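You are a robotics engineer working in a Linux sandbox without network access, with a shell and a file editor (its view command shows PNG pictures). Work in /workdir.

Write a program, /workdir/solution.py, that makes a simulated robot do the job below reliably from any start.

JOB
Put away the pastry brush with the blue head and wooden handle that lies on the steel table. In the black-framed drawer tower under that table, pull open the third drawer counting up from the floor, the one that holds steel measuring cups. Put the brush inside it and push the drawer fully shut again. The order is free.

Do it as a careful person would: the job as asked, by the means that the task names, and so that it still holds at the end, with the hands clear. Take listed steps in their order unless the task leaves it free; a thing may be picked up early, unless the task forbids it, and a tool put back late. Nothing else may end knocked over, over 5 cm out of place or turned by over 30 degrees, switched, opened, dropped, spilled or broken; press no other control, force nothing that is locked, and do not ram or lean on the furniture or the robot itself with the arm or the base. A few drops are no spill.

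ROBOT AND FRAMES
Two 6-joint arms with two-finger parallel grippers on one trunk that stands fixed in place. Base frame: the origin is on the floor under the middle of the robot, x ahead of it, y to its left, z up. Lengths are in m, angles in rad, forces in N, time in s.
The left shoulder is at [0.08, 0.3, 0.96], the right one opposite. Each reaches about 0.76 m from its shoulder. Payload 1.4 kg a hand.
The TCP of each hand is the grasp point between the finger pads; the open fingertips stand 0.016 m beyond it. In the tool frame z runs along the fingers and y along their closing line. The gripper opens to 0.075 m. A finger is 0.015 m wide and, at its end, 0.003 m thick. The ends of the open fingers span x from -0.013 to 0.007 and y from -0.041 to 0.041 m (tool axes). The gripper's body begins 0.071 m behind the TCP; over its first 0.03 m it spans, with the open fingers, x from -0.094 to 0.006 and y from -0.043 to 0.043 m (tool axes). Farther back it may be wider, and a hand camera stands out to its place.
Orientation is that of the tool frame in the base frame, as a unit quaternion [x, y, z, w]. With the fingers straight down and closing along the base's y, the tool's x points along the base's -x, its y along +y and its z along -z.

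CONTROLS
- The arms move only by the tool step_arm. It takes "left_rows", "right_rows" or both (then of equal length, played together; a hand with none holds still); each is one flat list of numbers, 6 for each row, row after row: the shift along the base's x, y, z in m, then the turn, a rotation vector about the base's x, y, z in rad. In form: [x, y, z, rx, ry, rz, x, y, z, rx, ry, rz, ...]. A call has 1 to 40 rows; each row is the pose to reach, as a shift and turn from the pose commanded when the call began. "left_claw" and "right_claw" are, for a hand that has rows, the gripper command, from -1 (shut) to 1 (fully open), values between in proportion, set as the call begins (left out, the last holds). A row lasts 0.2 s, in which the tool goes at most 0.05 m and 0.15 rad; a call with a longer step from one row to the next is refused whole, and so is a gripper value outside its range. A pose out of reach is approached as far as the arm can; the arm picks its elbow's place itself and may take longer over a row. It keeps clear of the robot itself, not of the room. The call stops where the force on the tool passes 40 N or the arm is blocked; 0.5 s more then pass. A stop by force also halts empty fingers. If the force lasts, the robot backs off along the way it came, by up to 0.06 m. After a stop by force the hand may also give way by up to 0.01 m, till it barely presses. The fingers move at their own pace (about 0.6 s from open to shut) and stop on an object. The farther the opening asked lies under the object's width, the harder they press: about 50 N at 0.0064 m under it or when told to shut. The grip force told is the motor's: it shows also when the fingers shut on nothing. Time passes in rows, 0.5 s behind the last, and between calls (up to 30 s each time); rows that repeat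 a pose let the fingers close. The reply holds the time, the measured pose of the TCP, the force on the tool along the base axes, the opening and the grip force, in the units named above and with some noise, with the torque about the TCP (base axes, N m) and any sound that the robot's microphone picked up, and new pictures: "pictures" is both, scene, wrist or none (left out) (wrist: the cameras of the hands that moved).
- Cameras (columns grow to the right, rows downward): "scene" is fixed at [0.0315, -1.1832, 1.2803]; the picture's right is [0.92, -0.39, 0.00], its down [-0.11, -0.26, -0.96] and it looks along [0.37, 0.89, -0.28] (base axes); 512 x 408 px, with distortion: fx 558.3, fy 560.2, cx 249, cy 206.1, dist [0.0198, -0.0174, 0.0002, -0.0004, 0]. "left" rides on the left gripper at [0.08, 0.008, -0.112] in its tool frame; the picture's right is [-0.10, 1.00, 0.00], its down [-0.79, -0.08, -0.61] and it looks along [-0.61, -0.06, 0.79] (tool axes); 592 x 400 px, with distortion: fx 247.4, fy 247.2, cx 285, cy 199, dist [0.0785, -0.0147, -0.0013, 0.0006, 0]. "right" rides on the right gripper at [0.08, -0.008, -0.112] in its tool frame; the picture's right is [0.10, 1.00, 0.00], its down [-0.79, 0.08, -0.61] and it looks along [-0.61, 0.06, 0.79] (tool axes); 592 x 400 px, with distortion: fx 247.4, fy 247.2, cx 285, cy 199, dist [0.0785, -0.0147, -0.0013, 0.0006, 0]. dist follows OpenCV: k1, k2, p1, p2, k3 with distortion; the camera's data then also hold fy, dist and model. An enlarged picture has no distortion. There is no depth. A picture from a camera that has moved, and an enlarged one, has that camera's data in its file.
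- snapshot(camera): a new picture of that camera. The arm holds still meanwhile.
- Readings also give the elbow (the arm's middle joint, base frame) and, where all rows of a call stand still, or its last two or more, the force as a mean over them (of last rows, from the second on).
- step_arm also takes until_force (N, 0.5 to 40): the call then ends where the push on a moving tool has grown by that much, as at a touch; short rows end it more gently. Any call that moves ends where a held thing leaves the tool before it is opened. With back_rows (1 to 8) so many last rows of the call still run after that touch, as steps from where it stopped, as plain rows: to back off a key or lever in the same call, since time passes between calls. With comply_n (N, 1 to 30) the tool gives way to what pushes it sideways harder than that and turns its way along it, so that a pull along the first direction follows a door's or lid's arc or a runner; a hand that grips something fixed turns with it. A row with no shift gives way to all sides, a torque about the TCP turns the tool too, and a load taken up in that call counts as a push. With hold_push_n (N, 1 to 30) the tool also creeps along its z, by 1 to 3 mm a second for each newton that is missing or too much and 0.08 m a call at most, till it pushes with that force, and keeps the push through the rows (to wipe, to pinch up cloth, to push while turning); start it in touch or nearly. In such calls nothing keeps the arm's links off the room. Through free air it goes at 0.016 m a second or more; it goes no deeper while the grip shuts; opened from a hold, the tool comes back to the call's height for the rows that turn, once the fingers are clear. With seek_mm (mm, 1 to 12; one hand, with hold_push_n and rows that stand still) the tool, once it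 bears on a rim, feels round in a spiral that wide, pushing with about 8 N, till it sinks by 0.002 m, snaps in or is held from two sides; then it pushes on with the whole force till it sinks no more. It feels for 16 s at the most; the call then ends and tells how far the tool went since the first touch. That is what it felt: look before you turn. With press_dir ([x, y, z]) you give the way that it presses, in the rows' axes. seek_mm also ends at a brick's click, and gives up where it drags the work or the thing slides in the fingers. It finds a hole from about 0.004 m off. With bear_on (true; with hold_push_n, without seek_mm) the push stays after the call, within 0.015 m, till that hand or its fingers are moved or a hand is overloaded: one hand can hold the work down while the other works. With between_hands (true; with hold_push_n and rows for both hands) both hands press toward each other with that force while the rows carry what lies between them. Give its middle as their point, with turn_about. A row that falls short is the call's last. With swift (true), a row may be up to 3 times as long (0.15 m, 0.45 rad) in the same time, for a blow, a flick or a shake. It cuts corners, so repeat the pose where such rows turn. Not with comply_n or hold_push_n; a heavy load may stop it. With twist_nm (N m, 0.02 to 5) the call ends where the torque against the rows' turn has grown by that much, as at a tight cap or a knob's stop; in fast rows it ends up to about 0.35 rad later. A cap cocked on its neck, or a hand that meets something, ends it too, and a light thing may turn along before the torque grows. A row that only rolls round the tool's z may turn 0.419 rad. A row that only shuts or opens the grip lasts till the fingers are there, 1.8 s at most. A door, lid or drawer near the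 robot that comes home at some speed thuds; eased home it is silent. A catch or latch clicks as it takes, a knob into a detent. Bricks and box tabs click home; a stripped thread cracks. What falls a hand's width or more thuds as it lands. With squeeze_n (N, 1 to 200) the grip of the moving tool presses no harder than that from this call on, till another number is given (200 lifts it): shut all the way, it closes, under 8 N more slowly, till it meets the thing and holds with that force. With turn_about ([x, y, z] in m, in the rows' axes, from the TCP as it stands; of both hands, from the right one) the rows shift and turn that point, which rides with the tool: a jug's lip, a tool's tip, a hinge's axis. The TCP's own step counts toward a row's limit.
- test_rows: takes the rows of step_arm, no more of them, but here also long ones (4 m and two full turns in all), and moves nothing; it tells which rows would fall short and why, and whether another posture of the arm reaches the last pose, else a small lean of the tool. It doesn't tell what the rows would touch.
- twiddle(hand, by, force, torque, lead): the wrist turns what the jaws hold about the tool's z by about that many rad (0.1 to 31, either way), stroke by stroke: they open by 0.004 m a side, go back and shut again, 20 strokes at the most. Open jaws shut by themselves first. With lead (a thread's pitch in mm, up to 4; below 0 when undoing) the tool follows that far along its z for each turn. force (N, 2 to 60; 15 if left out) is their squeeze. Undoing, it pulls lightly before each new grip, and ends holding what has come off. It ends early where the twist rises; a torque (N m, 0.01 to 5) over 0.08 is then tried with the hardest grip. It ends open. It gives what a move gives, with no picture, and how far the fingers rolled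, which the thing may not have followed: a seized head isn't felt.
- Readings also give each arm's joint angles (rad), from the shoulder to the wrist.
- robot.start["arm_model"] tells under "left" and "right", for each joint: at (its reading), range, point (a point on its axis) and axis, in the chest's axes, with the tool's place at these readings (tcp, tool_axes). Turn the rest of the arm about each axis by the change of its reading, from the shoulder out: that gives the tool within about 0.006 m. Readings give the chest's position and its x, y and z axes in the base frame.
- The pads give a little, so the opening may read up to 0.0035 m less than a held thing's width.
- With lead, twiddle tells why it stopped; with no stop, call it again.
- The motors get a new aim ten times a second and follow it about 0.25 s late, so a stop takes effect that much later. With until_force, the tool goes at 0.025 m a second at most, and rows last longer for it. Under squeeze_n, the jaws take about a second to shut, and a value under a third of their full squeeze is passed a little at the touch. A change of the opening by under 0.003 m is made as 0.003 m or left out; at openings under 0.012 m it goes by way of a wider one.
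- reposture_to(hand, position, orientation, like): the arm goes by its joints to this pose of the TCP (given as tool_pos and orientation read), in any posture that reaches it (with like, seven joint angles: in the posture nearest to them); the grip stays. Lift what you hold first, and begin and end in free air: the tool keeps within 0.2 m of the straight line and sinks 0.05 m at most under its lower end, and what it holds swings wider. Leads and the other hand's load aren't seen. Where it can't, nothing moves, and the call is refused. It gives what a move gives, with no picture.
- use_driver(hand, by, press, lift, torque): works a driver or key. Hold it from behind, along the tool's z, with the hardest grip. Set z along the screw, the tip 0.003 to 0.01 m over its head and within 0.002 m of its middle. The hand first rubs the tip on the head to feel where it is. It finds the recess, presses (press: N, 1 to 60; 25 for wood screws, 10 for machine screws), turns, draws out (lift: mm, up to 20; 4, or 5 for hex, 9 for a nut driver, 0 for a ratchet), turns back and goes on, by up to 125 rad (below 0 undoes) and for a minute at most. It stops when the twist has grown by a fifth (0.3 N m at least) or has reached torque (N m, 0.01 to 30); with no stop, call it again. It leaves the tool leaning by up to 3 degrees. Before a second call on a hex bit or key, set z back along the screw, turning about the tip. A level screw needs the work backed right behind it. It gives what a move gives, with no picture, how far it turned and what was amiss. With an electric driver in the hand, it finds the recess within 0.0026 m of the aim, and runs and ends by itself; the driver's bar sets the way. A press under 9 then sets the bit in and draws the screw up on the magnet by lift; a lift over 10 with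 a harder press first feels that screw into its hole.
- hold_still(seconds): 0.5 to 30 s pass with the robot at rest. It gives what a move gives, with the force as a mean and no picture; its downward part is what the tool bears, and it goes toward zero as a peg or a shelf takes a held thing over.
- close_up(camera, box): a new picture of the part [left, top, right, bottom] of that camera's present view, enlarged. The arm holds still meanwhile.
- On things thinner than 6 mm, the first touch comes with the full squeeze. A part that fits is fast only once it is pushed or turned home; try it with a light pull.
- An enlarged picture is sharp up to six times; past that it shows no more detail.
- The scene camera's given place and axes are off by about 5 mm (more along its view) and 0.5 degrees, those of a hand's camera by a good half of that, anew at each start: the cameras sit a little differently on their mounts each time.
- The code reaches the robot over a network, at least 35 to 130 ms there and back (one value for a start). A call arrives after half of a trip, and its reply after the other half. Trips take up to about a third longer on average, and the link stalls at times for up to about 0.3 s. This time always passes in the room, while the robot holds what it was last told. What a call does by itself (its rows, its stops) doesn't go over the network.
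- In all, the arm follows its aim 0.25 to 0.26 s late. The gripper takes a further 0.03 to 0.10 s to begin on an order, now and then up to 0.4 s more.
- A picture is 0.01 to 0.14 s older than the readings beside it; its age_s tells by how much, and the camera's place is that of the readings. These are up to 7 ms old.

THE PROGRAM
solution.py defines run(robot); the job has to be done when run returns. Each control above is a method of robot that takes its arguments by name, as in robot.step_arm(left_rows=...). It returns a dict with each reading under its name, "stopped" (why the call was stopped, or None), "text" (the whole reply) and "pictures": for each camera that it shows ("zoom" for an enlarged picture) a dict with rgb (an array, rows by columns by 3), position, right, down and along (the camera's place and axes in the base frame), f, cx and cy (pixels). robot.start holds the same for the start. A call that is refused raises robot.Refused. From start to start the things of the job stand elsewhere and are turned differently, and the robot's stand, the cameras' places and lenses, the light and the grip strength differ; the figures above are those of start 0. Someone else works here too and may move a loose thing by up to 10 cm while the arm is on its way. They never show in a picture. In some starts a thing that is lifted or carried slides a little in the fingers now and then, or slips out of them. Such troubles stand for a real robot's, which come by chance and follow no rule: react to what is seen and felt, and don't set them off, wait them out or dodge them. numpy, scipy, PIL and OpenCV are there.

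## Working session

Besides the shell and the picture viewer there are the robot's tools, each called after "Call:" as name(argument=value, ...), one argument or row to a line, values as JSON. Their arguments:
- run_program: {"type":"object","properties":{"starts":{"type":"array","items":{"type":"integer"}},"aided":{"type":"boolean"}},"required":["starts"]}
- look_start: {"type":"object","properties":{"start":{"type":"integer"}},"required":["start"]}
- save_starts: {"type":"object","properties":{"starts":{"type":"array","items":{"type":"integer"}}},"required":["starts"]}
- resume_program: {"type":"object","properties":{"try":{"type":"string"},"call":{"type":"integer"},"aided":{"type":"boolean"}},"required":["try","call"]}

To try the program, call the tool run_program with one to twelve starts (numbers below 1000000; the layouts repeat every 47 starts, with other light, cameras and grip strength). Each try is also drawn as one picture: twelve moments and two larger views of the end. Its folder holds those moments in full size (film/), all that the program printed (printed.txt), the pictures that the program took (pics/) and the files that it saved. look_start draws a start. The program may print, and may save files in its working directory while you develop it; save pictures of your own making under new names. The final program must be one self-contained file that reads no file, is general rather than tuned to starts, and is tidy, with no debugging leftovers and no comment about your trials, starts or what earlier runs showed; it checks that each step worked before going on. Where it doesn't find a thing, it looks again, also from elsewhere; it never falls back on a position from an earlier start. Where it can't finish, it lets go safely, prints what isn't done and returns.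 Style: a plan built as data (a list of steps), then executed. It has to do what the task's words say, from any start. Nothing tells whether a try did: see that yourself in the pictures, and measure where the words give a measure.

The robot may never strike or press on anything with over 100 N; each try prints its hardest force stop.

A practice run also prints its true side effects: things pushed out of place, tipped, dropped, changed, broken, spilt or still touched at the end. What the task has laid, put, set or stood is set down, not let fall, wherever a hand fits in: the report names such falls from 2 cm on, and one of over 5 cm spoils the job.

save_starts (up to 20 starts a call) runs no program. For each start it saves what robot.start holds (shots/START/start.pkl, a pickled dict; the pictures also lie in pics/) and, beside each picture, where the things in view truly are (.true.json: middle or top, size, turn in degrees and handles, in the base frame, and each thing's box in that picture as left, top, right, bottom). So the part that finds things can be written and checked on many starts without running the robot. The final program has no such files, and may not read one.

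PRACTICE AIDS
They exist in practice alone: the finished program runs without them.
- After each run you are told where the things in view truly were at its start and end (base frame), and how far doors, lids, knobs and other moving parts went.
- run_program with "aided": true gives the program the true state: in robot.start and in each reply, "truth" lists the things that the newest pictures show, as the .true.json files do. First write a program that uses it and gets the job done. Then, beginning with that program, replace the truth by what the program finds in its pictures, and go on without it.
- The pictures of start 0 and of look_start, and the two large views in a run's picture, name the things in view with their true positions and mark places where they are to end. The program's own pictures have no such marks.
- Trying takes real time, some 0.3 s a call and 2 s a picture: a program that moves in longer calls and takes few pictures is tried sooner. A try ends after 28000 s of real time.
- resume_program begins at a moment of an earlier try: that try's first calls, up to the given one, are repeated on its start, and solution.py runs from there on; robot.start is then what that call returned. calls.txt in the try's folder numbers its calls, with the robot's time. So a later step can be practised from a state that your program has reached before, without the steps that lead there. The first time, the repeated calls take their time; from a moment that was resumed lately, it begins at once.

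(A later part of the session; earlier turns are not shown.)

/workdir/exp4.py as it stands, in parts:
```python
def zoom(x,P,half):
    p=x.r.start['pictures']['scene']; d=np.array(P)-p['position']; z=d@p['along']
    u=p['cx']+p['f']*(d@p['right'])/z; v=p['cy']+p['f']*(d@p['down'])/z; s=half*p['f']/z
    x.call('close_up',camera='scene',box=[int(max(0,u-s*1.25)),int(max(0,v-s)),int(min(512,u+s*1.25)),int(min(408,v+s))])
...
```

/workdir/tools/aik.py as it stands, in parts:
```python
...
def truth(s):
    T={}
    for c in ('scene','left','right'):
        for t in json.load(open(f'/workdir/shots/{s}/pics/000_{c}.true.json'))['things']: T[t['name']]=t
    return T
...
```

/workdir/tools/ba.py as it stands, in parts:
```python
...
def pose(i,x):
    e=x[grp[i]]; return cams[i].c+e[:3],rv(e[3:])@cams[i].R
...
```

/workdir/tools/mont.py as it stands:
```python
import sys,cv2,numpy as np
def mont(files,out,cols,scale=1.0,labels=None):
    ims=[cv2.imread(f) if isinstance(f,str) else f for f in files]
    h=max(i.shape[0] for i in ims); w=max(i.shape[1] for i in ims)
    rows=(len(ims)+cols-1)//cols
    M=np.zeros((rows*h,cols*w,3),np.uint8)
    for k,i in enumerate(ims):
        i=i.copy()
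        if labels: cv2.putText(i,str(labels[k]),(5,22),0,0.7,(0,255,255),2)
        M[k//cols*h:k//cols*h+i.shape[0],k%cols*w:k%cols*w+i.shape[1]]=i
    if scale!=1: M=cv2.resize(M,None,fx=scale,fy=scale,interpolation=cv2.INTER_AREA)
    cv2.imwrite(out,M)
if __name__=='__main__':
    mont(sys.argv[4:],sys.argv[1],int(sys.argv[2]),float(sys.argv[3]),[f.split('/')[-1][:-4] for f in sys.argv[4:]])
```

View /workdir/view/a.png

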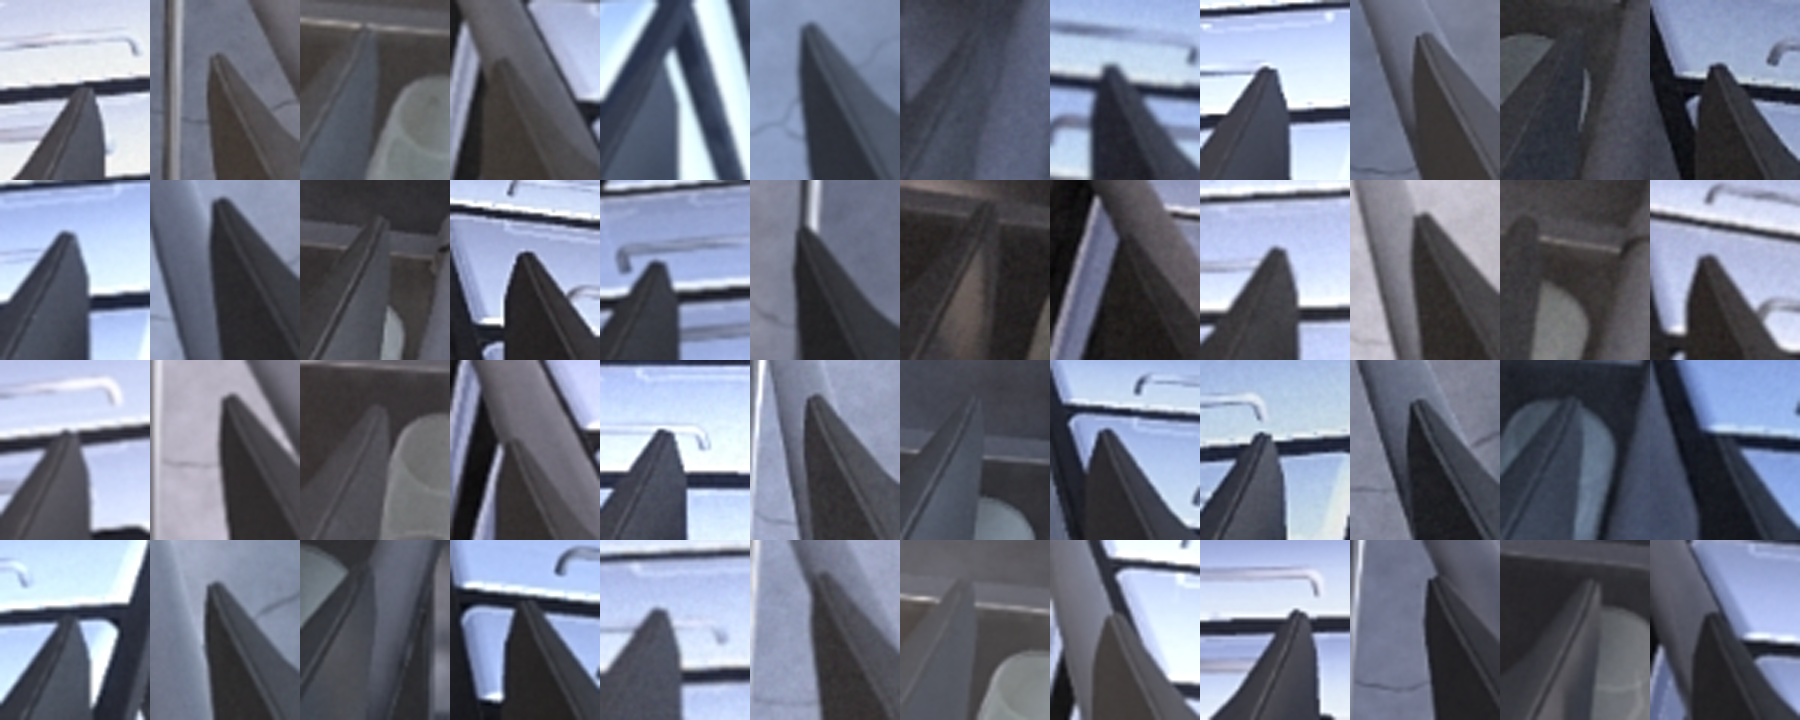

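```bash
cd /workdir; mkdir -p src; cat > src/a_base.py <<'E'
"""Put the pastry brush into the third drawer of the tower and shut the drawer.

The arms' readings are off by up to a centimetre and several degrees, so every close move
is aimed from a hand picture: a model of the tower, the brush or the open drawer is fitted
to the picture, which tells where the hand truly is relative to that thing.

Places are given in the tower's frame: origin on the floor under the middle of its front,
x into the tower, y to its left, z up.
"""
import cv2
import numpy as np
from scipy.ndimage import map_coordinates
from scipy.spatial.transform import Rotation

EX, EY, EZ = np.eye(3)
SIDE = {"left": 1, "right": -1}

# The furniture's measures (m).
FRONT_HALF = 0.153
FRONT_SPANS = [(0.0485, 0.264), (0.292, 0.487), (0.5146, 0.6165), (0.647, 0.713), (0.7416, 0.808)]
BAR_HEIGHTS = [0.235, 0.458, 0.590, 0.685, 0.780]
BAR_OUT, BAR_RADIUS, BAR_HALF = 0.024, 0.005, 0.075
THIRD = 2
TRAVEL = 0.27
DRAWER_FLOOR, DRAWER_RIM, DRAWER_WALL = 0.518, 0.615, 0.006
TABLE_TOP, TABLE_UNDER, TABLE_FRONT, TABLE_RIGHT, TABLE_LEFT = 0.90, 0.845, -0.143, -0.325, 0.44


class Trouble(Exception):
    """A step did not work; the message says what was seen or felt."""


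# ---------------------------------------------------------------- geometry

def turn(vector):
    return Rotation.from_rotvec(vector).as_matrix()


def turn_of(matrix):
    return Rotation.from_matrix(matrix).as_rotvec()


def euler(order, *angles):
    """Rotation matrices from intrinsic turns; the angles broadcast against each other."""
    angles = np.stack(np.broadcast_arrays(*angles), -1).astype(float)
    flat = Rotation.from_euler(order, angles.reshape(-1, len(order))).as_matrix()
    return flat.reshape(angles.shape[:-1] + (3, 3))


def unit(v):
    return v / (np.linalg.norm(v, axis=-1, keepdims=True) + 1e-12)


def wrap(angle):
    return (angle + np.pi) % (2 * np.pi) - np.pi


def grid(*axes):
    return [a.ravel() for a in np.meshgrid(*axes, indexing="ij")]


class Pose:
    """A place p and axes R, or a whole array of them."""

    def __init__(self, p, R=np.eye(3)):
        p, R = np.asarray(p, float), np.asarray(R, float)
        shape = np.broadcast_shapes(p.shape[:-1], R.shape[:-2])
        self.p, self.R = np.broadcast_to(p, shape + (3,)), np.broadcast_to(R, shape + (3, 3))

    def __matmul__(self, other):
        return Pose(self.p + (self.R @ other.p[..., None])[..., 0], self.R @ other.R)

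    def __getitem__(self, index):
        return Pose(self.p[index], self.R[index])

    def inverse(self):
        R = np.swapaxes(self.R, -1, -2)
        return Pose(-(R @ self.p[..., None])[..., 0], R)

    def place(self, points):
        return points @ np.swapaxes(self.R, -1, -2) + self.p[..., None, :]

    def shifted(self, shift):
        return Pose(self.p + shift, self.R)

    def backed(self, distance):
        return Pose(self.p - distance * self.R[..., 2], self.R)

    def nudged(self, step):
        """Shifted by step[:3] and turned about its own place by step[3:6]."""
        return Pose(self.p + step[:3], turn(step[3:6]) @ self.R)

    def step_to(self, other):
        return np.r_[other.p - self.p, turn_of(other.R @ self.R.T)]

    @property
    def yaw(self):
        return np.arctan2(self.R[..., 1, 0], self.R[..., 0, 0])


def flat_pose(x, y, z, yaw):
    return Pose(np.stack(np.broadcast_arrays(x, y, z), -1), euler("Z", yaw))


def solve(misfit, x, spread, soft, rounds=3):
    """Robust least squares; spread is how far each unknown is expected to lie from zero."""
    x, spread = np.array(x, float), np.asarray(spread, float)
    for _ in range(rounds):
        r = misfit(x)
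        J = np.stack([(misfit(x + 1e-5 * e) - r) / 1e-5 for e in np.eye(len(x))], 1)
        weight = 1 / (soft ** 2 + r ** 2)
        normal = J.T @ (J * weight[:, None]) + np.diag(spread ** -2.0)
        x -= np.linalg.solve(normal, J.T @ (weight * r) + x / spread ** 2)
    return x

E
cat > src/b_view.py <<'E'

# ---------------------------------------------------------------- pictures

FINGER = np.array([  # tool x, distance from the pad, tool z
    [0.007, 0, 0.016], [0.007, 0.003, 0.016], [-0.008, 0, 0.016], [-0.008, 0.003, 0.016],
    [0.004, 0, -0.058], [0.004, 0.026, -0.056], [-0.062, 0, -0.040], [-0.094, 0, -0.058],
    [-0.094, 0.026, -0.058], [0.004, 0.026, -0.071], [-0.094, 0.026, -0.071]])
RAIL = np.stack(grid([-0.094, 0.006], [-0.043, 0.043], [-0.066, -0.095]), 1)


def finger(side, opening):
    return (FINGER + [0, opening / 2, 0]) * [1, side, 1]


class View:
    """A picture, its lens, and where its camera sits on the hand."""

    def __init__(self, picture, tool, opening, mount_shift=np.zeros(3)):
        self.rgb = np.asarray(picture["rgb"])
        self.focal = np.array([picture["f"], picture.get("fy", picture["f"])])
        self.centre = np.array([picture["cx"], picture["cy"]])
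        self.dist = np.array(picture.get("dist", np.zeros(5)), float)
        axes = np.c_[picture["right"], picture["down"], picture["along"]]
        camera = Pose(picture["position"], Rotation.from_matrix(axes).as_matrix())
        self.tool, self.opening = tool, opening
        self.mount = (tool.inverse() @ camera).shifted(mount_shift)
        self.grey = cv2.GaussianBlur(self.rgb.astype(np.float32).mean(2), (0, 0), 0.7)
        self.free = self._beside_gripper()

    def _beside_gripper(self):
        covered = np.zeros(self.grey.shape, np.uint8)
        fingers = [finger(s, self.opening) for s in (1, -1)]
        for part in fingers + [np.vstack([RAIL] + [f[-2:] for f in fingers])]:
            hull = cv2.convexHull(self.project(part, Pose(np.zeros(3))).astype(np.int32))
            cv2.fillConvexPoly(covered, hull, 1)
        return cv2.dilate(covered, cv2.getStructuringElement(cv2.MORPH_ELLIPSE, (15, 15))) == 0

    def project(self, points, tool):
        camera = tool @ self.mount
        q = (points - camera.p) @ camera.R
        depth = np.maximum(q[..., 2], 1e-3)
        x, y = q[..., 0] / depth, q[..., 1] / depth
        r2 = np.minimum(x * x + y * y, 3.0)
        k1, k2, p1, p2, k3 = self.dist
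        gain = 1 + r2 * (k1 + r2 * (k2 + r2 * k3))
        bent = np.stack([x * gain + 2 * p1 * x * y + p2 * (r2 + 2 * x * x),
                         y * gain + p1 * (r2 + 2 * y * y) + 2 * p2 * x * y], -1)
        return bent * self.focal + self.centre

    def on_level(self, pixels, tool, height):
        """Where the rays through these pixels meet a level plane (nan if they never do)."""
        camera = tool @ self.mount
        lens = np.array([[self.focal[0], 0, self.centre[0]], [0, self.focal[1], self.centre[1]], [0, 0, 1]])
        plain = cv2.undistortPoints(np.asarray(pixels, float).reshape(-1, 1, 2), lens, self.dist)[:, 0]
        rays = np.c_[plain, np.ones(len(plain))] @ camera.R.T
        length = (height - camera.p[2]) / rays[:, 2]
        return camera.p + rays * np.where(length > 0, length, np.nan)[:, None]

    def shows(self, pixels):
        """Which pixels lie in the picture and beside the gripper."""
        rows, columns = self.free.shape
        u, v = pixels[..., 0], pixels[..., 1]
        inside = (u > 2) & (u < columns - 3) & (v > 2) & (v < rows - 3)
        return inside & self.free[np.clip(v, 0, rows - 1).astype(int), np.clip(u, 0, columns - 1).astype(int)]

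    def edges(self, image, outline, tool, reach):
        """Look across each outline point for the steepest fall of image, going outward.

        An outline is (points, directions along it, directions outward). Gives the pixels
        found, the outward normals in the picture and the height of each fall.
        """
        points, along, outward = outline
        at = self.project(points, tool)
        tangent = unit(self.project(points + 1e-4 * along, tool) - at)
        normal = np.c_[-tangent[:, 1], tangent[:, 0]]
        normal *= np.sign(np.sum(normal * (self.project(points + 1e-4 * outward, tool) - at), 1))[:, None]
        steps = np.arange(-reach - 1, reach + 1.01, 0.25)
        probes = at[:, None] + steps[:, None] * normal[:, None]
        values = map_coordinates(image, [probes[..., 1], probes[..., 0]], order=1, mode="nearest")
        fall = values[:, :-8] - values[:, 8:]
        best = np.argmax(fall * (1 - 0.3 * (steps[4:-4] / reach) ** 2), 1)
        height = fall[np.arange(len(at)), best] * (best > 0) * (best < fall.shape[1] - 1)
        return at + steps[best + 4][:, None] * normal, normal, height


def track(view, image, model, x, spread, reaches, least):
    """Fit unknowns x so that an outline lies on the picture's edges.

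    model(x) gives (tool pose, outline, which points should show). Gives the fitted x and,
    for each point, whether it should show and whether it lies on an edge.
    """
    for reach in reaches:
        tool, outline, open_to_view = model(x)
        found, normal, height = view.edges(image, outline, tool, reach)
        expected = open_to_view & view.shows(view.project(outline[0], tool))
        used = expected & (height > least) & view.shows(found)

        def misfit(y):
            moved_tool, moved, _ = model(y)
            return np.sum((view.project(moved[0][used], moved_tool) - found[used]) * normal[used], 1)

        x = solve(misfit, x, spread, max(0.8, reach / 3), 2)
    fits = used.copy()
    fits[used] = np.abs(misfit(x)) < 1.5
    return x, expected, fits

E
cat > src/c_tower.py <<'E'

# ---------------------------------------------------------------- the tower

def tower_outline():
    """Points round the five white fronts, and the drawer that each belongs to."""
    rows = []
    for k, (low, high) in enumerate(FRONT_SPANS):
        for y in np.linspace(-0.135, 0.135, 19):
            rows += [(k, 0, y, low, *EY, *-EZ), (k, 0.001, y, high, *EY, *EZ)]
        for z in np.linspace(low + 0.015, high - 0.012, int((high - low) / 0.012)):
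            rows += [(k, 0, s * FRONT_HALF, z, *EZ, *s * EY) for s in (1, -1)]
    rows = np.array(rows)
    return rows[:, 0].astype(int), (rows[:, 1:4], rows[:, 4:7], rows[:, 7:10])


TOWER_DRAWER, TOWER_OUTLINE = tower_outline()


def under_table_edge(points, eye):
    """Which points of the tower are not hidden from the eye by the table top."""
    if eye[0] > TABLE_FRONT:
        return np.full(len(points), eye[2] < TABLE_UNDER)
    share = (TABLE_FRONT - eye[0]) / (points[:, 0] - eye[0])
    return eye[2] + share * (points[:, 2] - eye[2]) < TABLE_UNDER


def fit_tower(view, guess, spread, reaches, drawers=range(5)):
    """The tool's true pose in the tower's frame, the edge points that fit and their share."""
    shown = np.isin(TOWER_DRAWER, drawers) & under_table_edge(TOWER_OUTLINE[0], (guess @ view.mount).p)
    least = 0.12 * np.percentile(view.grey, 97)
    x, expected, fits = track(view, view.grey, lambda x: (guess.nudged(x), TOWER_OUTLINE, shown),
                              np.zeros(6), spread, reaches, least)
    return guess.nudged(x), fits.sum(), fits.sum() / max(expected.sum(), 1)


def bright_quadrangles(view):
    """The corners of bright four-sided patches that lie wholly in view."""
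    found = []
    for share in (0.45, 0.6, 0.75):
        bright = (view.grey > share * np.percentile(view.grey, 99)).astype(np.uint8)
        for contour in cv2.findContours(bright, cv2.RETR_EXTERNAL, cv2.CHAIN_APPROX_SIMPLE)[0]:
            hull = cv2.convexHull(contour)
            corners = cv2.approxPolyDP(hull, 0.025 * cv2.arcLength(hull, True), True)[:, 0].astype(float)
            if (len(corners) == 4 and cv2.contourArea(contour) > max(300, 0.75 * cv2.contourArea(hull))
                    and view.shows(corners).all()
                    and all(np.linalg.norm(corners.mean(0) - c.mean(0)) > 4 for c in found)):
                found.append(corners)
    return found


def search_tower(view):
    """Try each bright patch as each drawer front; gives the best fit_tower result or None."""
    best = None
    for corners in bright_quadrangles(view):
        for low, high in FRONT_SPANS:
            front = np.array([[0, FRONT_HALF, low], [0, -FRONT_HALF, low],
                              [0, -FRONT_HALF, high], [0, FRONT_HALF, high]])
            for pixels in (np.roll(c, k, 0) for c in (corners, corners[::-1]) for k in range(4)):
                rough = view.on_level(pixels, view.tool, front[:, 2])
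                across = (rough[0] + rough[3] - rough[1] - rough[2]) / 2
                if not (across[1] > 0.05 and 0.2 < np.linalg.norm(across) < 0.45
                        and np.linalg.norm((rough[0] + rough[1] - rough[2] - rough[3])[:2]) < 0.2):
                    continue
                middle = rough.mean(0)
                start = flat_pose(*middle[:2], 0, np.arctan2(-across[0], across[1])).inverse() @ view.tool
                x = solve(lambda x: (view.project(front, start.nudged(x)) - pixels).ravel(),
                          np.zeros(6), [0.2, 0.2, 0.01, 0.05, 0.05, 0.5], 2.0, 6)
                if np.abs(view.project(front, start.nudged(x)) - pixels).max() > 6:
                    continue
                fit = fit_tower(view, start.nudged(x), [0.05, 0.05, 0.01, 0.05, 0.05, 0.1], (8, 6, 4, 3, 2))
                tilt = np.linalg.norm(fit[0].R[2] - view.tool.R[2])
                if (fit[1] > 70 and fit[2] > 0.55 and tilt < 0.2 and abs(fit[0].p[2] - view.tool.p[2]) < 0.04
                        and (best is None or fit[1] > best[1])):
                    best = fit
    return best

E
cat > tools/dev.py <<'E'
import sys,glob,pickle,json,time
sys.path.insert(0,'/workdir/tools')
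for f in sorted(glob.glob('/workdir/src/*.py')): exec(compile(open(f).read(),f,'exec'),globals())
np.set_printoptions(precision=3,suppress=True,linewidth=170)
from aik import truth
from mont import mont
def shot(s): return pickle.load(open(f'/workdir/shots/{s}/start.pkl','rb'))
def load(run): return pickle.load(open(f'/workdir/runs/{run}/log.pkl','rb'))
def rd(o,h): return Pose(o[h+'_tool_pos'],Rotation.from_quat(o[h+'_orientation']).as_matrix())
def mkview(o,h,**k): return View(o['pictures'][h],rd(o,h),o[h+'_gripper_width'],**k)
def true_tower(s):
    d=truth(s%47)['third tower drawer']; n=-unit(np.array(d['axis'])); H=np.array(d['handles'][0])+0.024*n
    return flat_pose(H[0],H[1],0,np.arctan2(n[1],n[0]))
def draw(view,pts,tool,im=None,col=(0,0,255)):
    if im is None: im=view.rgb[...,::-1].copy()
    for u in view.project(pts,tool):
        if np.abs(u).max()<2000: cv2.circle(im,(int(u[0]*16),int(u[1]*16)),14,col,-1,cv2.LINE_AA,4)
    return im
E
cat > tools/t_tower.py <<'E'
exec(open('/workdir/tools/dev.py').read())
E=[]
for s in range(37):
    d=shot(s); T=true_tower(s); out=''
    for h in SIDE:
        v=mkview(d,h); t=time.time(); f=search_tower(v)
        if f is None: out+=' | %s none'%h; continue
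        e=v.tool.step_to(T@f[0]); E.append(e)
        out+=' | %s n%3d %.2f %s %s %.1fs'%(h[0],f[1],f[2],np.round(e[:3]*1000).astype(int),np.round(np.degrees(e[3:]),1),time.time()-t)
    print(s,out)
E=np.array(E); print(E.mean(0)*[1000,1000,1000,57,57,57],E.std(0)*[1000,1000,1000,57,57,57])
d=shot(0); ims=[]
for h in SIDE:
    v=mkview(d,h); im=v.rgb[...,::-1].copy(); im[~v.free,2]//=2; ims.append(im)
mont(ims,'view/a.png',2)
E
python3 tools/t_tower.py
```

```text
0  | l n201 1.00 [  1 -10  -4] [-0.2  0.6 -0.7] 0.1s | r n212 0.98 [ 5 16  0] [-0.4  3.  -1.3] 0.1s
1  | l n179 1.00 [  5 -10  -7] [ 1.8  0.  -2.3] 0.1s | r n177 1.00 [ 3 14 -2] [0.5 1.4 2.2] 0.0s
2  | l n186 1.00 [  4 -13  -8] [ 1.4  2.9 -2. ] 0.1s | r n202 0.99 [ 7 12 -4] [-0.  -1.6 -0.9] 0.1s
3  | l n213 0.98 [  9 -17  -4] [-0.   2.1 -1.5] 0.1s | r n195 0.99 [ 5 11  0] [-1.  -0.2  0.7] 0.1s
4  | l n196 1.00 [  2 -10  -6] [ 1.7 -4.4  2.4] 0.1s | r n205 1.00 [-1 17  5] [ 0.1 -2.3 -3.8] 0.1s
5  | l n201 1.00 [  9 -11  -8] [ 0.1 -2.2  2.7] 0.1s | r n199 0.99 [ 1 14 -2] [-1.1 -4.  -1.6] 0.1s
6  | l n196 1.00 [  8 -13  -8] [-0.2  4.4  1.3] 0.1s | r n187 0.99 [ 5 15  0] [ 1.7 -0.   1.9] 0.1s
7  | l n194 0.99 [ 6 -7 -5] [ 2.3 -0.   1.4] 0.1s | r n223 1.00 [ 2 16 -5] [-1.9 -1.1 -1.1] 0.1s
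8  | l n161 0.99 [  2 -10   0] [-0.5  8.2  2.3] 0.0s | r n202 1.00 [ 1 18  3] [ 0.1 -0.2 -3.4] 0.0s
9  | l n190 1.00 [ 10 -13  -5] [ 0.1 -0.6  0.8] 0.1s | r n184 1.00 [ 4 13 -2] [0.6 1.6 1. ] 0.1s
10  | l n181 0.99 [ -1 -10   1] [-1.2  2.  -0.8] 0.1s | r n177 1.00 [ 8 16 -4] [-1.4 -1.9  4. ] 0.0s
11  | l n191 1.00 [  2 -14  -5] [ 1.3 -0.1 -2.1] 0.1s | r n196 0.99 [ 4 16 -3] [-2.   2.9 -0.1] 0.0s
12  | l n192 0.99 [ 4 -5 -8] [-0.8  3.8 -0.5] 0.1s | r n207 0.92 [ -3 -26   3] [0.4 4.1 2.5] 0.1s
13  | l n185 1.00 [ 3 -9 -3] [ 2.2  1.  -0. ] 0.1s | r n197 1.00 [ 3 17  2] [-1.4  0.9  0.2] 0.0s
14  | l n194 0.99 [  8 -12  -7] [ 0.2  3.  -0.6] 0.1s | r n223 0.99 [ 1 13 -1] [-1.  -0.8 -0.1] 0.1s
15  | l n191 0.99 [  3 -14  -4] [-1.4  1.4  2. ] 0.1s | r n169 0.99 [  5  20 -10] [-0.4  1.5  3.3] 0.1s
16  | l n180 1.00 [  8 -12  -5] [-0.   3.1  0.2] 0.1s | r n173 1.00 [ 4 19 -3] [-1.2  2.   2.2] 0.0s
17  | l n195 0.99 [  7 -11  -4] [-0.7 -3.6  1.8] 0.1s | r n190 0.99 [ 3 15 -1] [ 0.6  3.7 -4.7] 0.0s
18  | l n196 0.99 [  9 -13 -10] [ 1.2 -1.1  0.1] 0.1s | r n229 0.98 [ 2 13 -1] [ 0.5 -0.7 -2.3] 0.1s
19  | l n176 1.00 [  8 -14   0] [ 1.4  1.  -4. ] 0.1s | r n202 0.99 [ 2 19  4] [-1.6  2.8 -3.2] 0.0s
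20  | l n154 1.00 [  9 -13   0] [ 3.9  0.1 -0.8] 0.0s | right none
21  | l n196 1.00 [  6 -12  -4] [-4.   0.9  3.1] 0.1s | r n179 0.99 [ 3 15  2] [-1.7  4.2 -1.3] 0.0s
22  | l n182 0.96 [ 13 -10  -6] [1.1 3.4 1.7] 0.0s | r n191 1.00 [ 4 20  1] [ 1.8  2.8 -0.7] 0.0s
23  | l n197 1.00 [ 4 -9 -3] [-1.3  0.7  1. ] 0.1s | r n219 0.97 [-4 12  2] [ 0.5 -2.6 -0.1] 0.1s
24  | l n194 1.00 [  6 -10  -7] [-0.5  0.6  0.3] 0.1s | r n201 0.97 [ 1 13 -2] [ 0.6 -0.5 -0.8] 0.1s
25  | l n189 0.97 [ 5 -6  5] [1.9 2.7 4.7] 0.1s | r n205 0.99 [10  6  2] [-1.1 -0.3 -1.6] 0.1s
26  | l n188 0.99 [  4 -16  -1] [-0.7  3.9  1.9] 0.0s | r n185 1.00 [ 6 10 -8] [-2.5  0.8 -0.7] 0.1s
27  | l n199 0.99 [  4 -15  -5] [-0.9 -0.8  0.7] 0.1s | r n195 0.99 [ 7 13 -5] [-0.9 -3.6 -0.1] 0.1s
28  | l n194 0.99 [  3 -12  -1] [-0.1  2.6 -0.7] 0.1s | r n224 0.99 [ 5 16 -6] [-0.2 -0.9 -1.9] 0.1s
29  | l n198 0.98 [  7 -16  -9] [-1.4 -1.3 -0.2] 0.1s | r n199 0.99 [ 0 14 -4] [-0.9  3.6 -5.6] 0.0s
30  | l n194 0.99 [ 10 -12  -9] [0.4 1.4 2.8] 0.1s | r n201 0.99 [ 4 18 -2] [-1.   0.6 -0.1] 0.0s
31  | l n195 1.00 [  8 -11  -3] [-1.6 -1.   3.3] 0.1s | r n195 0.99 [ 0 23  3] [-0.3  0.4 -3.5] 0.0s
32  | l n204 1.00 [  7 -12  -4] [ 0.3 -6.5 -0.6] 0.1s | r n225 0.99 [ 4 12 -1] [ 0.3 -1.1 -4.3] 0.0s
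33  | l n197 1.00 [  3 -14  -2] [-0.6  1.8  3.6] 0.1s | r n200 0.98 [-7  5  8] [2.  1.9 0.6] 0.1s
34  | l n199 1.00 [  5 -17  -6] [ 1.8 -5.  -1.7] 0.1s | r n192 0.97 [ 3 12 -1] [-0.4  1.7 -1.7] 0.1s
35  | l n161 0.98 [ 14 -13  -2] [ 0.3 -1.5 -3.6] 0.0s | right none
36  | l n193 1.00 [  2 -16  -1] [ 2.  -2.9  0.7] 0.1s | r n186 1.00 [ 4 12  0] [-1.9  0.8  6.7] 0.1s
[ 4.382  0.433 -2.598 -0.077  0.55  -0.041] [ 3.556 13.911  3.881  1.325  2.492  2.318]
```

View /workdir/view/a.png

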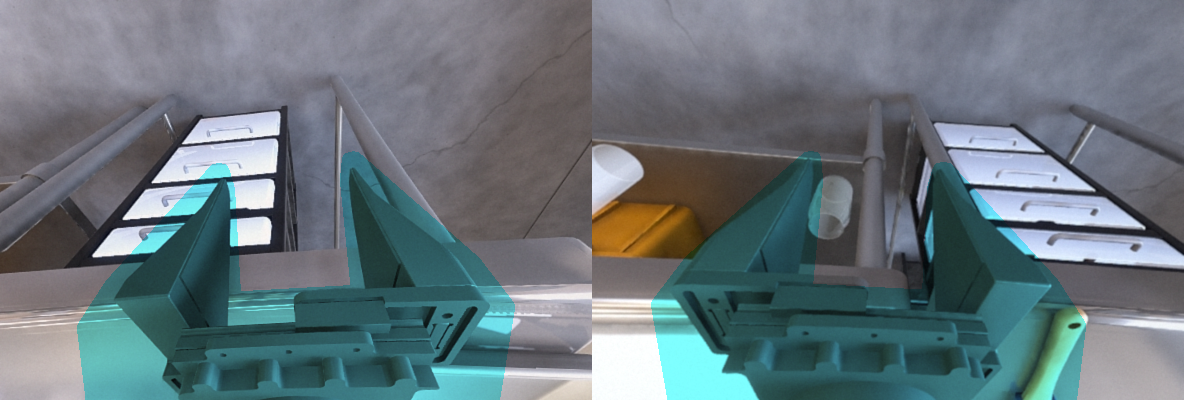

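```bash
cd /workdir; cat > src/f_arm.py <<'E'

# ---------------------------------------------------------------- the arms and what they could hit

UPPER_ARM, FOREARM, FOREARM_RISE, WRIST_LINK = 0.264, 0.245, 0.06, 0.0739
SHOULDER_OUT = 0.02                            # from the upright first joint to the shoulder
WRIST_TO_TCP = np.array([0.044, 0, 0.1663])    # tool axes
MOVING_JOINTS = [0, 1, 3, 4, 5, 6]
BENCH = np.array([[-0.3, -0.47, 0.795], [0.16, 0.47, 0.87]])


class Chain:
    """One arm's kinematics in the base frame.

    Joint angles q run along the last axis: swing, shoulder, elbow, wrist pitch, wrist
    yaw and roll, counted as for the right arm.
    """

    def __init__(self, start, hand):
        model = start["arm_model"][hand]
        self.signs = np.array([-SIDE[hand], 1, 1, 1, -SIDE[hand], -SIDE[hand]])
        self.base = np.r_[model["point"][0][:2], model["point"][1][2]] + start["chest position"]
        self.low, self.high = np.sort(self.counted(np.array(model["range"]).T), 0)

    def counted(self, readings):
        return (np.asarray(readings)[..., MOVING_JOINTS] - [0, 0, 0, 0, np.pi / 2, 0]) * self.signs

    def frames(self, q):
        """The poses of the upper arm, the forearm, the wrist link and the tool."""
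        swing, shoulder, elbow, pitch, yaw, roll = np.moveaxis(q, -1, 0)
        upper = Pose(self.base, euler("Z", swing)) @ Pose(SHOULDER_OUT * EX, euler("Y", shoulder))
        fore = upper @ Pose(UPPER_ARM * EZ, euler("Y", elbow))
        link = fore @ Pose([-FOREARM_RISE, 0, FOREARM], euler("Y", pitch))
        return upper, fore, link, link @ Pose(WRIST_LINK * EZ, euler("XZ", yaw, roll)) @ Pose(WRIST_TO_TCP)

    def tool(self, q):
        return self.frames(q)[-1]

    def joints(self, tool):
        """The joint angles for tool poses, and their slack: below 0 they are out of reach."""
        x, z = tool.R[..., 0], tool.R[..., 2]
        wrist = tool.p - tool.R @ WRIST_TO_TCP - self.base
        swing = np.arctan2(wrist[..., 1], wrist[..., 0])
        out = np.stack([np.cos(swing), np.sin(swing), 0 * swing], -1)
        lean = np.arctan2(np.sum(z * out, -1), z[..., 2]) % (2 * np.pi)
        r = np.hypot(wrist[..., 0], wrist[..., 1]) - SHOULDER_OUT - WRIST_LINK * np.sin(lean)
        h = wrist[..., 2] - WRIST_LINK * np.cos(lean)
        a, b = UPPER_ARM, np.hypot(FOREARM, FOREARM_RISE)
        bend = np.arccos(np.clip((r * r + h * h - a * a - b * b) / (2 * a * b), -1, 1))
        shoulder = np.arctan2(r, h) - np.arctan2(b * np.sin(bend), a + b * np.cos(bend))
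        elbow = bend + np.arctan2(FOREARM_RISE, FOREARM)
        belly = np.cos(lean)[..., None] * out - np.sin(lean)[..., None] * EZ
        q = np.stack([swing, shoulder, elbow, lean - shoulder - elbow,
                      np.arcsin(np.clip(np.sum(z * np.cross(out, EZ), -1), -1, 1)),
                      np.arctan2(np.sum(x * np.cross(z, belly), -1), np.sum(x * belly, -1))], -1)
        return q, np.minimum(self.slack(q), 15 * (a + b - np.hypot(r, h)))

    def slack(self, q):
        return np.minimum(q - self.low, self.high - q).min(-1)

    def arm_balls(self, q):
        """Balls (x, y, z, radius) that cover the arm from the upper arm to the wrist."""
        upper, fore, link, _ = self.frames(q)
        parts = [(upper, [[0, 0, z, 0.04] for z in (0.14, 0.18, 0.22, 0.264)]),
                 (fore, [[-0.03, 0, 0.02, 0.045]] + [[-0.06, 0, z, 0.038] for z in np.linspace(0.04, 0.245, 7)]),
                 (link, [[0, 0, 0.04, 0.036], [-0.058, 0, 0.07, 0.042]])]
        return np.concatenate([carried(frame, np.array(balls)) for frame, balls in parts], -2)


def carried(pose, balls):
    centres = pose.place(balls[..., :3])
    return np.concatenate([centres, np.broadcast_to(balls[..., 3:], centres.shape[:-1] + (1,))], -1)


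def finger_balls(opening):
    """Points along the edges of both fingers, as balls without radius, in tool axes."""
    edges = [(1, 5), (3, 6), (3, 8), (0, 4), (2, 6), (6, 8), (5, 8), (9, 10)]
    points = np.vstack([np.linspace(f[a], f[b], 6) for f in (finger(1, opening), finger(-1, opening))
                        for a, b in edges])
    return np.c_[points, np.zeros(len(points))]


def palm_balls():
    """Balls that cover the gripper's rail, motor and camera, in tool axes."""
    rail = [[x, y, -0.079, 0.008] for x in np.linspace(-0.086, -0.002, 5) for y in (-0.035, 0, 0.035)]
    motor = [[-0.044, 0, z, 0.031] for z in (-0.105, -0.135, -0.165)] + [[-0.08, 0, -0.098, 0.018]]
    camera = [[0.087, 0, -0.121, 0.024]] + [[x, 0, -0.122, 0.01] for x in (0.01, 0.03, 0.05)]
    return np.array(rail + motor + camera)


def box_distance(balls, boxes):
    """The least gap between any ball and any box (low corner, high corner); below 0 they overlap."""
    gaps = np.full(balls.shape[:-2], np.inf)
    for low, high in boxes:
        beyond = np.maximum(low - balls[..., :3], balls[..., :3] - high)
        distance = np.linalg.norm(np.maximum(beyond, 0), axis=-1) + np.minimum(beyond.max(-1), 0)
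        gaps = np.minimum(gaps, (distance - balls[..., 3]).min(-1))
    return gaps


def table_boxes():
    return np.array([[[TABLE_FRONT, TABLE_RIGHT, TABLE_UNDER], [1.5, TABLE_LEFT, TABLE_TOP]]])


def room_boxes():
    """The neighbouring table, the tables' legs, and the trays with the mug."""
    return np.array([[[-0.11, -1.5, TABLE_UNDER], [1.5, -0.335, 0.925]],
                     [[-0.125, -1.5, 0], [1.5, -0.265, TABLE_UNDER]],
                     [[-0.125, 0.38, 0], [-0.06, 0.43, TABLE_UNDER]],
                     [[-0.115, 0.115, TABLE_TOP], [1.5, TABLE_LEFT, 0.93]],
                     [[0, 0.135, TABLE_TOP], [1.5, TABLE_LEFT, 1.0]]])


def bar_box(k, slide=0.0):
    z, x = BAR_HEIGHTS[k], -slide
    return [[x - BAR_OUT - BAR_RADIUS, -BAR_HALF, z - BAR_RADIUS], [x, BAR_HALF, z + BAR_RADIUS]]


def tower_boxes():
    """The tower and its bars, without the third drawer."""
    return np.array([[[0, -0.178, DRAWER_RIM + 0.005], [0.4, 0.178, TABLE_UNDER]],
                     [[0, -0.178, 0], [0.4, 0.178, DRAWER_FLOOR]],
                     [[0, -0.178, 0], [0.4, -FRONT_HALF, TABLE_UNDER]],
                     [[0, FRONT_HALF, 0], [0.4, 0.178, TABLE_UNDER]]]
                    + [bar_box(k) for k in range(5) if k != THIRD])


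def drawer_block(slide):
    return np.array([[[-slide, -FRONT_HALF, 0.51], [0.4, FRONT_HALF, DRAWER_RIM]]])


def drawer_walls(slide):
    inner = FRONT_HALF - DRAWER_WALL
    return np.array([[[-slide - 0.02, -0.17, 0.5], [DRAWER_WALL - slide, 0.17, DRAWER_RIM]],
                     [[-slide, -0.17, 0.5], [0.4, -inner, DRAWER_RIM]],
                     [[-slide, inner, 0.5], [0.4, 0.17, DRAWER_RIM]]])

E
cat > tools/t_arm.py <<'E'
exec(open('/workdir/tools/dev.py').read())
for run,h in (('005_start0','left'),('005_start3','right'),('005_start9','left')):
    L=load(run); ch=Chain(L[0][2],h); T=true_tower(int(run.split('start')[1]))
    for i in (1,4,7,8,10,12):
        o=L[i][2]; q=ch.counted(o[h+'_joint angles']); t=rd(o,h)
        e=t.step_to(ch.tool(q)); qq,sl=ch.joints(t)
        A=ch.arm_balls(q); Hd=carried(t,np.vstack([finger_balls(o[h+'_gripper_width']),palm_balls()]))
        loc=lambda B: carried(T.inverse(),B)
        print(run,i,np.round(e*1000,1),np.abs(q-qq).max().round(4),round(float(sl),2),'bench %.3f'%box_distance(A,[BENCH]),'table %.3f'%box_distance(loc(A),table_boxes()),'tower %.3f'%box_distance(loc(Hd),tower_boxes()),'front %.3f'%box_distance(loc(Hd),drawer_block(0)))
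E
python3 tools/t_arm.py
```

```text
005_start0 1 [-0.1 -0.   0.1  0.7  0.1 -0.7] 0.0009 0.64 bench 0.145 table 0.066 tower 0.169 front 0.248
005_start0 4 [ 0.1 -0.2  0.1 -0.5 -1.5  0.8] 0.0016 0.52 bench 0.063 table 0.061 tower 0.015 front 0.005
005_start0 7 [ 0.5  0.3  0.4 -1.3 -1.9  2.7] 0.0016 0.37 bench 0.062 table 0.136 tower 0.178 front 0.182
005_start0 8 [ 0.3 -0.1  0.1 -0.5 -1.4  1.3] 0.0015 0.31 bench 0.016 table 0.172 tower 0.231 front 0.241
005_start0 10 [-0.  -0.  -0.1 -1.7  1.  -0. ] 0.0019 0.35 bench 0.013 table 0.174 tower 0.231 front 0.242
005_start0 12 [-0.   0.2 -0.2 -0.5  1.7  0.6] 0.0013 0.97 bench 0.126 table -0.004 tower 0.122 front 0.195
005_start3 1 [ 0.   0.1  0.2  1.6 -1.6 -0.1] 0.0025 0.6 bench 0.145 table 0.066 tower 0.170 front 0.249
005_start3 4 [-0.2 -0.5  0.2  0.2 -1.3 -0.4] 0.0034 0.52 bench 0.066 table 0.058 tower 0.015 front 0.004
005_start3 7 [ 0.2 -0.5 -0.   0.3  0.3 -1.9] 0.0015 0.28 bench 0.059 table 0.127 tower 0.179 front 0.183
005_start3 8 [-0.  -0.5 -0.3 -1.  -0.3 -0.7] 0.0016 0.22 bench 0.016 table 0.154 tower 0.229 front 0.239
005_start3 10 [-0.5 -0.4  0.   0.8  0.4  0.7] 0.0035 0.24 bench 0.014 table 0.156 tower 0.225 front 0.236
005_start3 12 [ 0.1  0.2  0.2 -0.2 -0.1  2.1] 0.0013 1.0 bench 0.131 table -0.006 tower 0.121 front 0.196
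005_start9 1 [-0.2  0.6  0.2  1.4  1.3  1.8] 0.0031 0.72 bench 0.146 table 0.115 tower 0.213 front 0.292
005_start9 4 [ 0.2  0.4  0.4  0.1 -0.2 -0.6] 0.0028 0.34 bench 0.040 table 0.067 tower 0.016 front 0.003
005_start9 7 [-0.1 -0.1  0.1  1.  -0.1  0.8] 0.0017 0.65 bench 0.079 table 0.137 tower 0.180 front 0.183
005_start9 8 [-0.1  0.1  0.3  0.7 -1.  -0.8] 0.0013 0.58 bench 0.042 table 0.206 tower 0.260 front 0.271
005_start9 10 [-0.1 -0.2  0.3 -0.7 -2.6 -0.2] 0.0035 0.63 bench 0.017 table 0.228 tower 0.279 front 0.298
005_start9 12 [ 0.1  0.5 -0.   0.5 -0.2 -0.4] 0.0017 0.37 bench 0.114 table -0.003 tower 0.154 front 0.249
```

```bash
cd /workdir; ls; ls src tools runs; wc -l src/*.py tools/*.py; cat src/a_base.py
```

```text
exp1.py
exp2.py
exp3.py
exp4.py
exp5.py
pics
runs
shots
solution.py
src
start0
tools
view
runs:
003_start0
004_start0
005_start0
005_start3
005_start9
006_start5
007_start5

src:
a_base.py
b_view.py
c_tower.py
f_arm.py

tools:
aik.py
ba.py
cam.py
dev.py
kin.py
mont.py
pullplan.py
show.py
t_arm.py
t_tower.py
tab.py
xlib.py
  115 src/a_base.py
  106 src/b_view.py
   76 src/c_tower.py
  136 src/f_arm.py
   35 tools/aik.py
   74 tools/ba.py
   23 tools/cam.py
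   18 tools/dev.py
   27 tools/kin.py
   14 tools/mont.py
   25 tools/pullplan.py
   13 tools/show.py
    9 tools/t_arm.py
   15 tools/t_tower.py
    9 tools/tab.py
   33 tools/xlib.py
  728 total
"""Put the pastry brush into the third drawer of the tower and shut the drawer.

The arms' readings are off by up to a centimetre and several degrees, so every close move
is aimed from a hand picture: a model of the tower, the brush or the open drawer is fitted
to the picture, which tells where the hand truly is relative to that thing.

Places are given in the tower's frame: origin on the floor under the middle of its front,
x into the tower, y to its left, z up.
"""
import cv2
import numpy as np
from scipy.ndimage import map_coordinates
from scipy.spatial.transform import Rotation

EX, EY, EZ = np.eye(3)
SIDE = {"left": 1, "right": -1}

# The furniture's measures (m).
FRONT_HALF = 0.153
FRONT_SPANS = [(0.0485, 0.264), (0.292, 0.487), (0.5146, 0.6165), (0.647, 0.713), (0.7416, 0.808)]
BAR_HEIGHTS = [0.235, 0.458, 0.590, 0.685, 0.780]
BAR_OUT, BAR_RADIUS, BAR_HALF = 0.024, 0.005, 0.075
THIRD = 2
TRAVEL = 0.27
DRAWER_FLOOR, DRAWER_RIM, DRAWER_WALL = 0.518, 0.615, 0.006
TABLE_TOP, TABLE_UNDER, TABLE_FRONT, TABLE_RIGHT, TABLE_LEFT = 0.90, 0.845, -0.143, -0.325, 0.44


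class Trouble(Exception):
    """A step did not work; the message says what was seen or felt."""


# ---------------------------------------------------------------- geometry

def turn(vector):
    return Rotation.from_rotvec(vector).as_matrix()


def turn_of(matrix):
    return Rotation.from_matrix(matrix).as_rotvec()


def euler(order, *angles):
    """Rotation matrices from intrinsic turns; the angles broadcast against each other."""
    angles = np.stack(np.broadcast_arrays(*angles), -1).astype(float)
    flat = Rotation.from_euler(order, angles.reshape(-1, len(order))).as_matrix()
    return flat.reshape(angles.shape[:-1] + (3, 3))


def unit(v):
    return v / (np.linalg.norm(v, axis=-1, keepdims=True) + 1e-12)


def wrap(angle):
    return (angle + np.pi) % (2 * np.pi) - np.pi


def grid(*axes):
    return [a.ravel() for a in np.meshgrid(*axes, indexing="ij")]


class Pose:
    """A place p and axes R, or a whole array of them."""

    def __init__(self, p, R=np.eye(3)):
        p, R = np.asarray(p, float), np.asarray(R, float)
        shape = np.broadcast_shapes(p.shape[:-1], R.shape[:-2])
        self.p, self.R = np.broadcast_to(p, shape + (3,)), np.broadcast_to(R, shape + (3, 3))

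    def __matmul__(self, other):
        return Pose(self.p + (self.R @ other.p[..., None])[..., 0], self.R @ other.R)

    def __getitem__(self, index):
        return Pose(self.p[index], self.R[index])

    def inverse(self):
        R = np.swapaxes(self.R, -1, -2)
        return Pose(-(R @ self.p[..., None])[..., 0], R)

    def place(self, points):
        return points @ np.swapaxes(self.R, -1, -2) + self.p[..., None, :]

    def shifted(self, shift):
        return Pose(self.p + shift, self.R)

    def backed(self, distance):
        return Pose(self.p - distance * self.R[..., 2], self.R)

    def nudged(self, step):
        """Shifted by step[:3] and turned about its own place by step[3:6]."""
        return Pose(self.p + step[:3], turn(step[3:6]) @ self.R)

    def step_to(self, other):
        return np.r_[other.p - self.p, turn_of(other.R @ self.R.T)]

    @property
    def yaw(self):
        return np.arctan2(self.R[..., 1, 0], self.R[..., 0, 0])


def flat_pose(x, y, z, yaw):
    return Pose(np.stack(np.broadcast_arrays(x, y, z), -1), euler("Z", yaw))


def solve(misfit, x, spread, soft, rounds=3):
    """Robust least squares; spread is how far each unknown is expected to lie from zero."""
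    x, spread = np.array(x, float), np.asarray(spread, float)
    for _ in range(rounds):
        r = misfit(x)
        J = np.stack([(misfit(x + 1e-5 * e) - r) / 1e-5 for e in np.eye(len(x))], 1)
        weight = 1 / (soft ** 2 + r ** 2)
        normal = J.T @ (J * weight[:, None]) + np.diag(spread ** -2.0)
        x -= np.linalg.solve(normal, J.T @ (weight * r) + x / spread ** 2)
    return x
```

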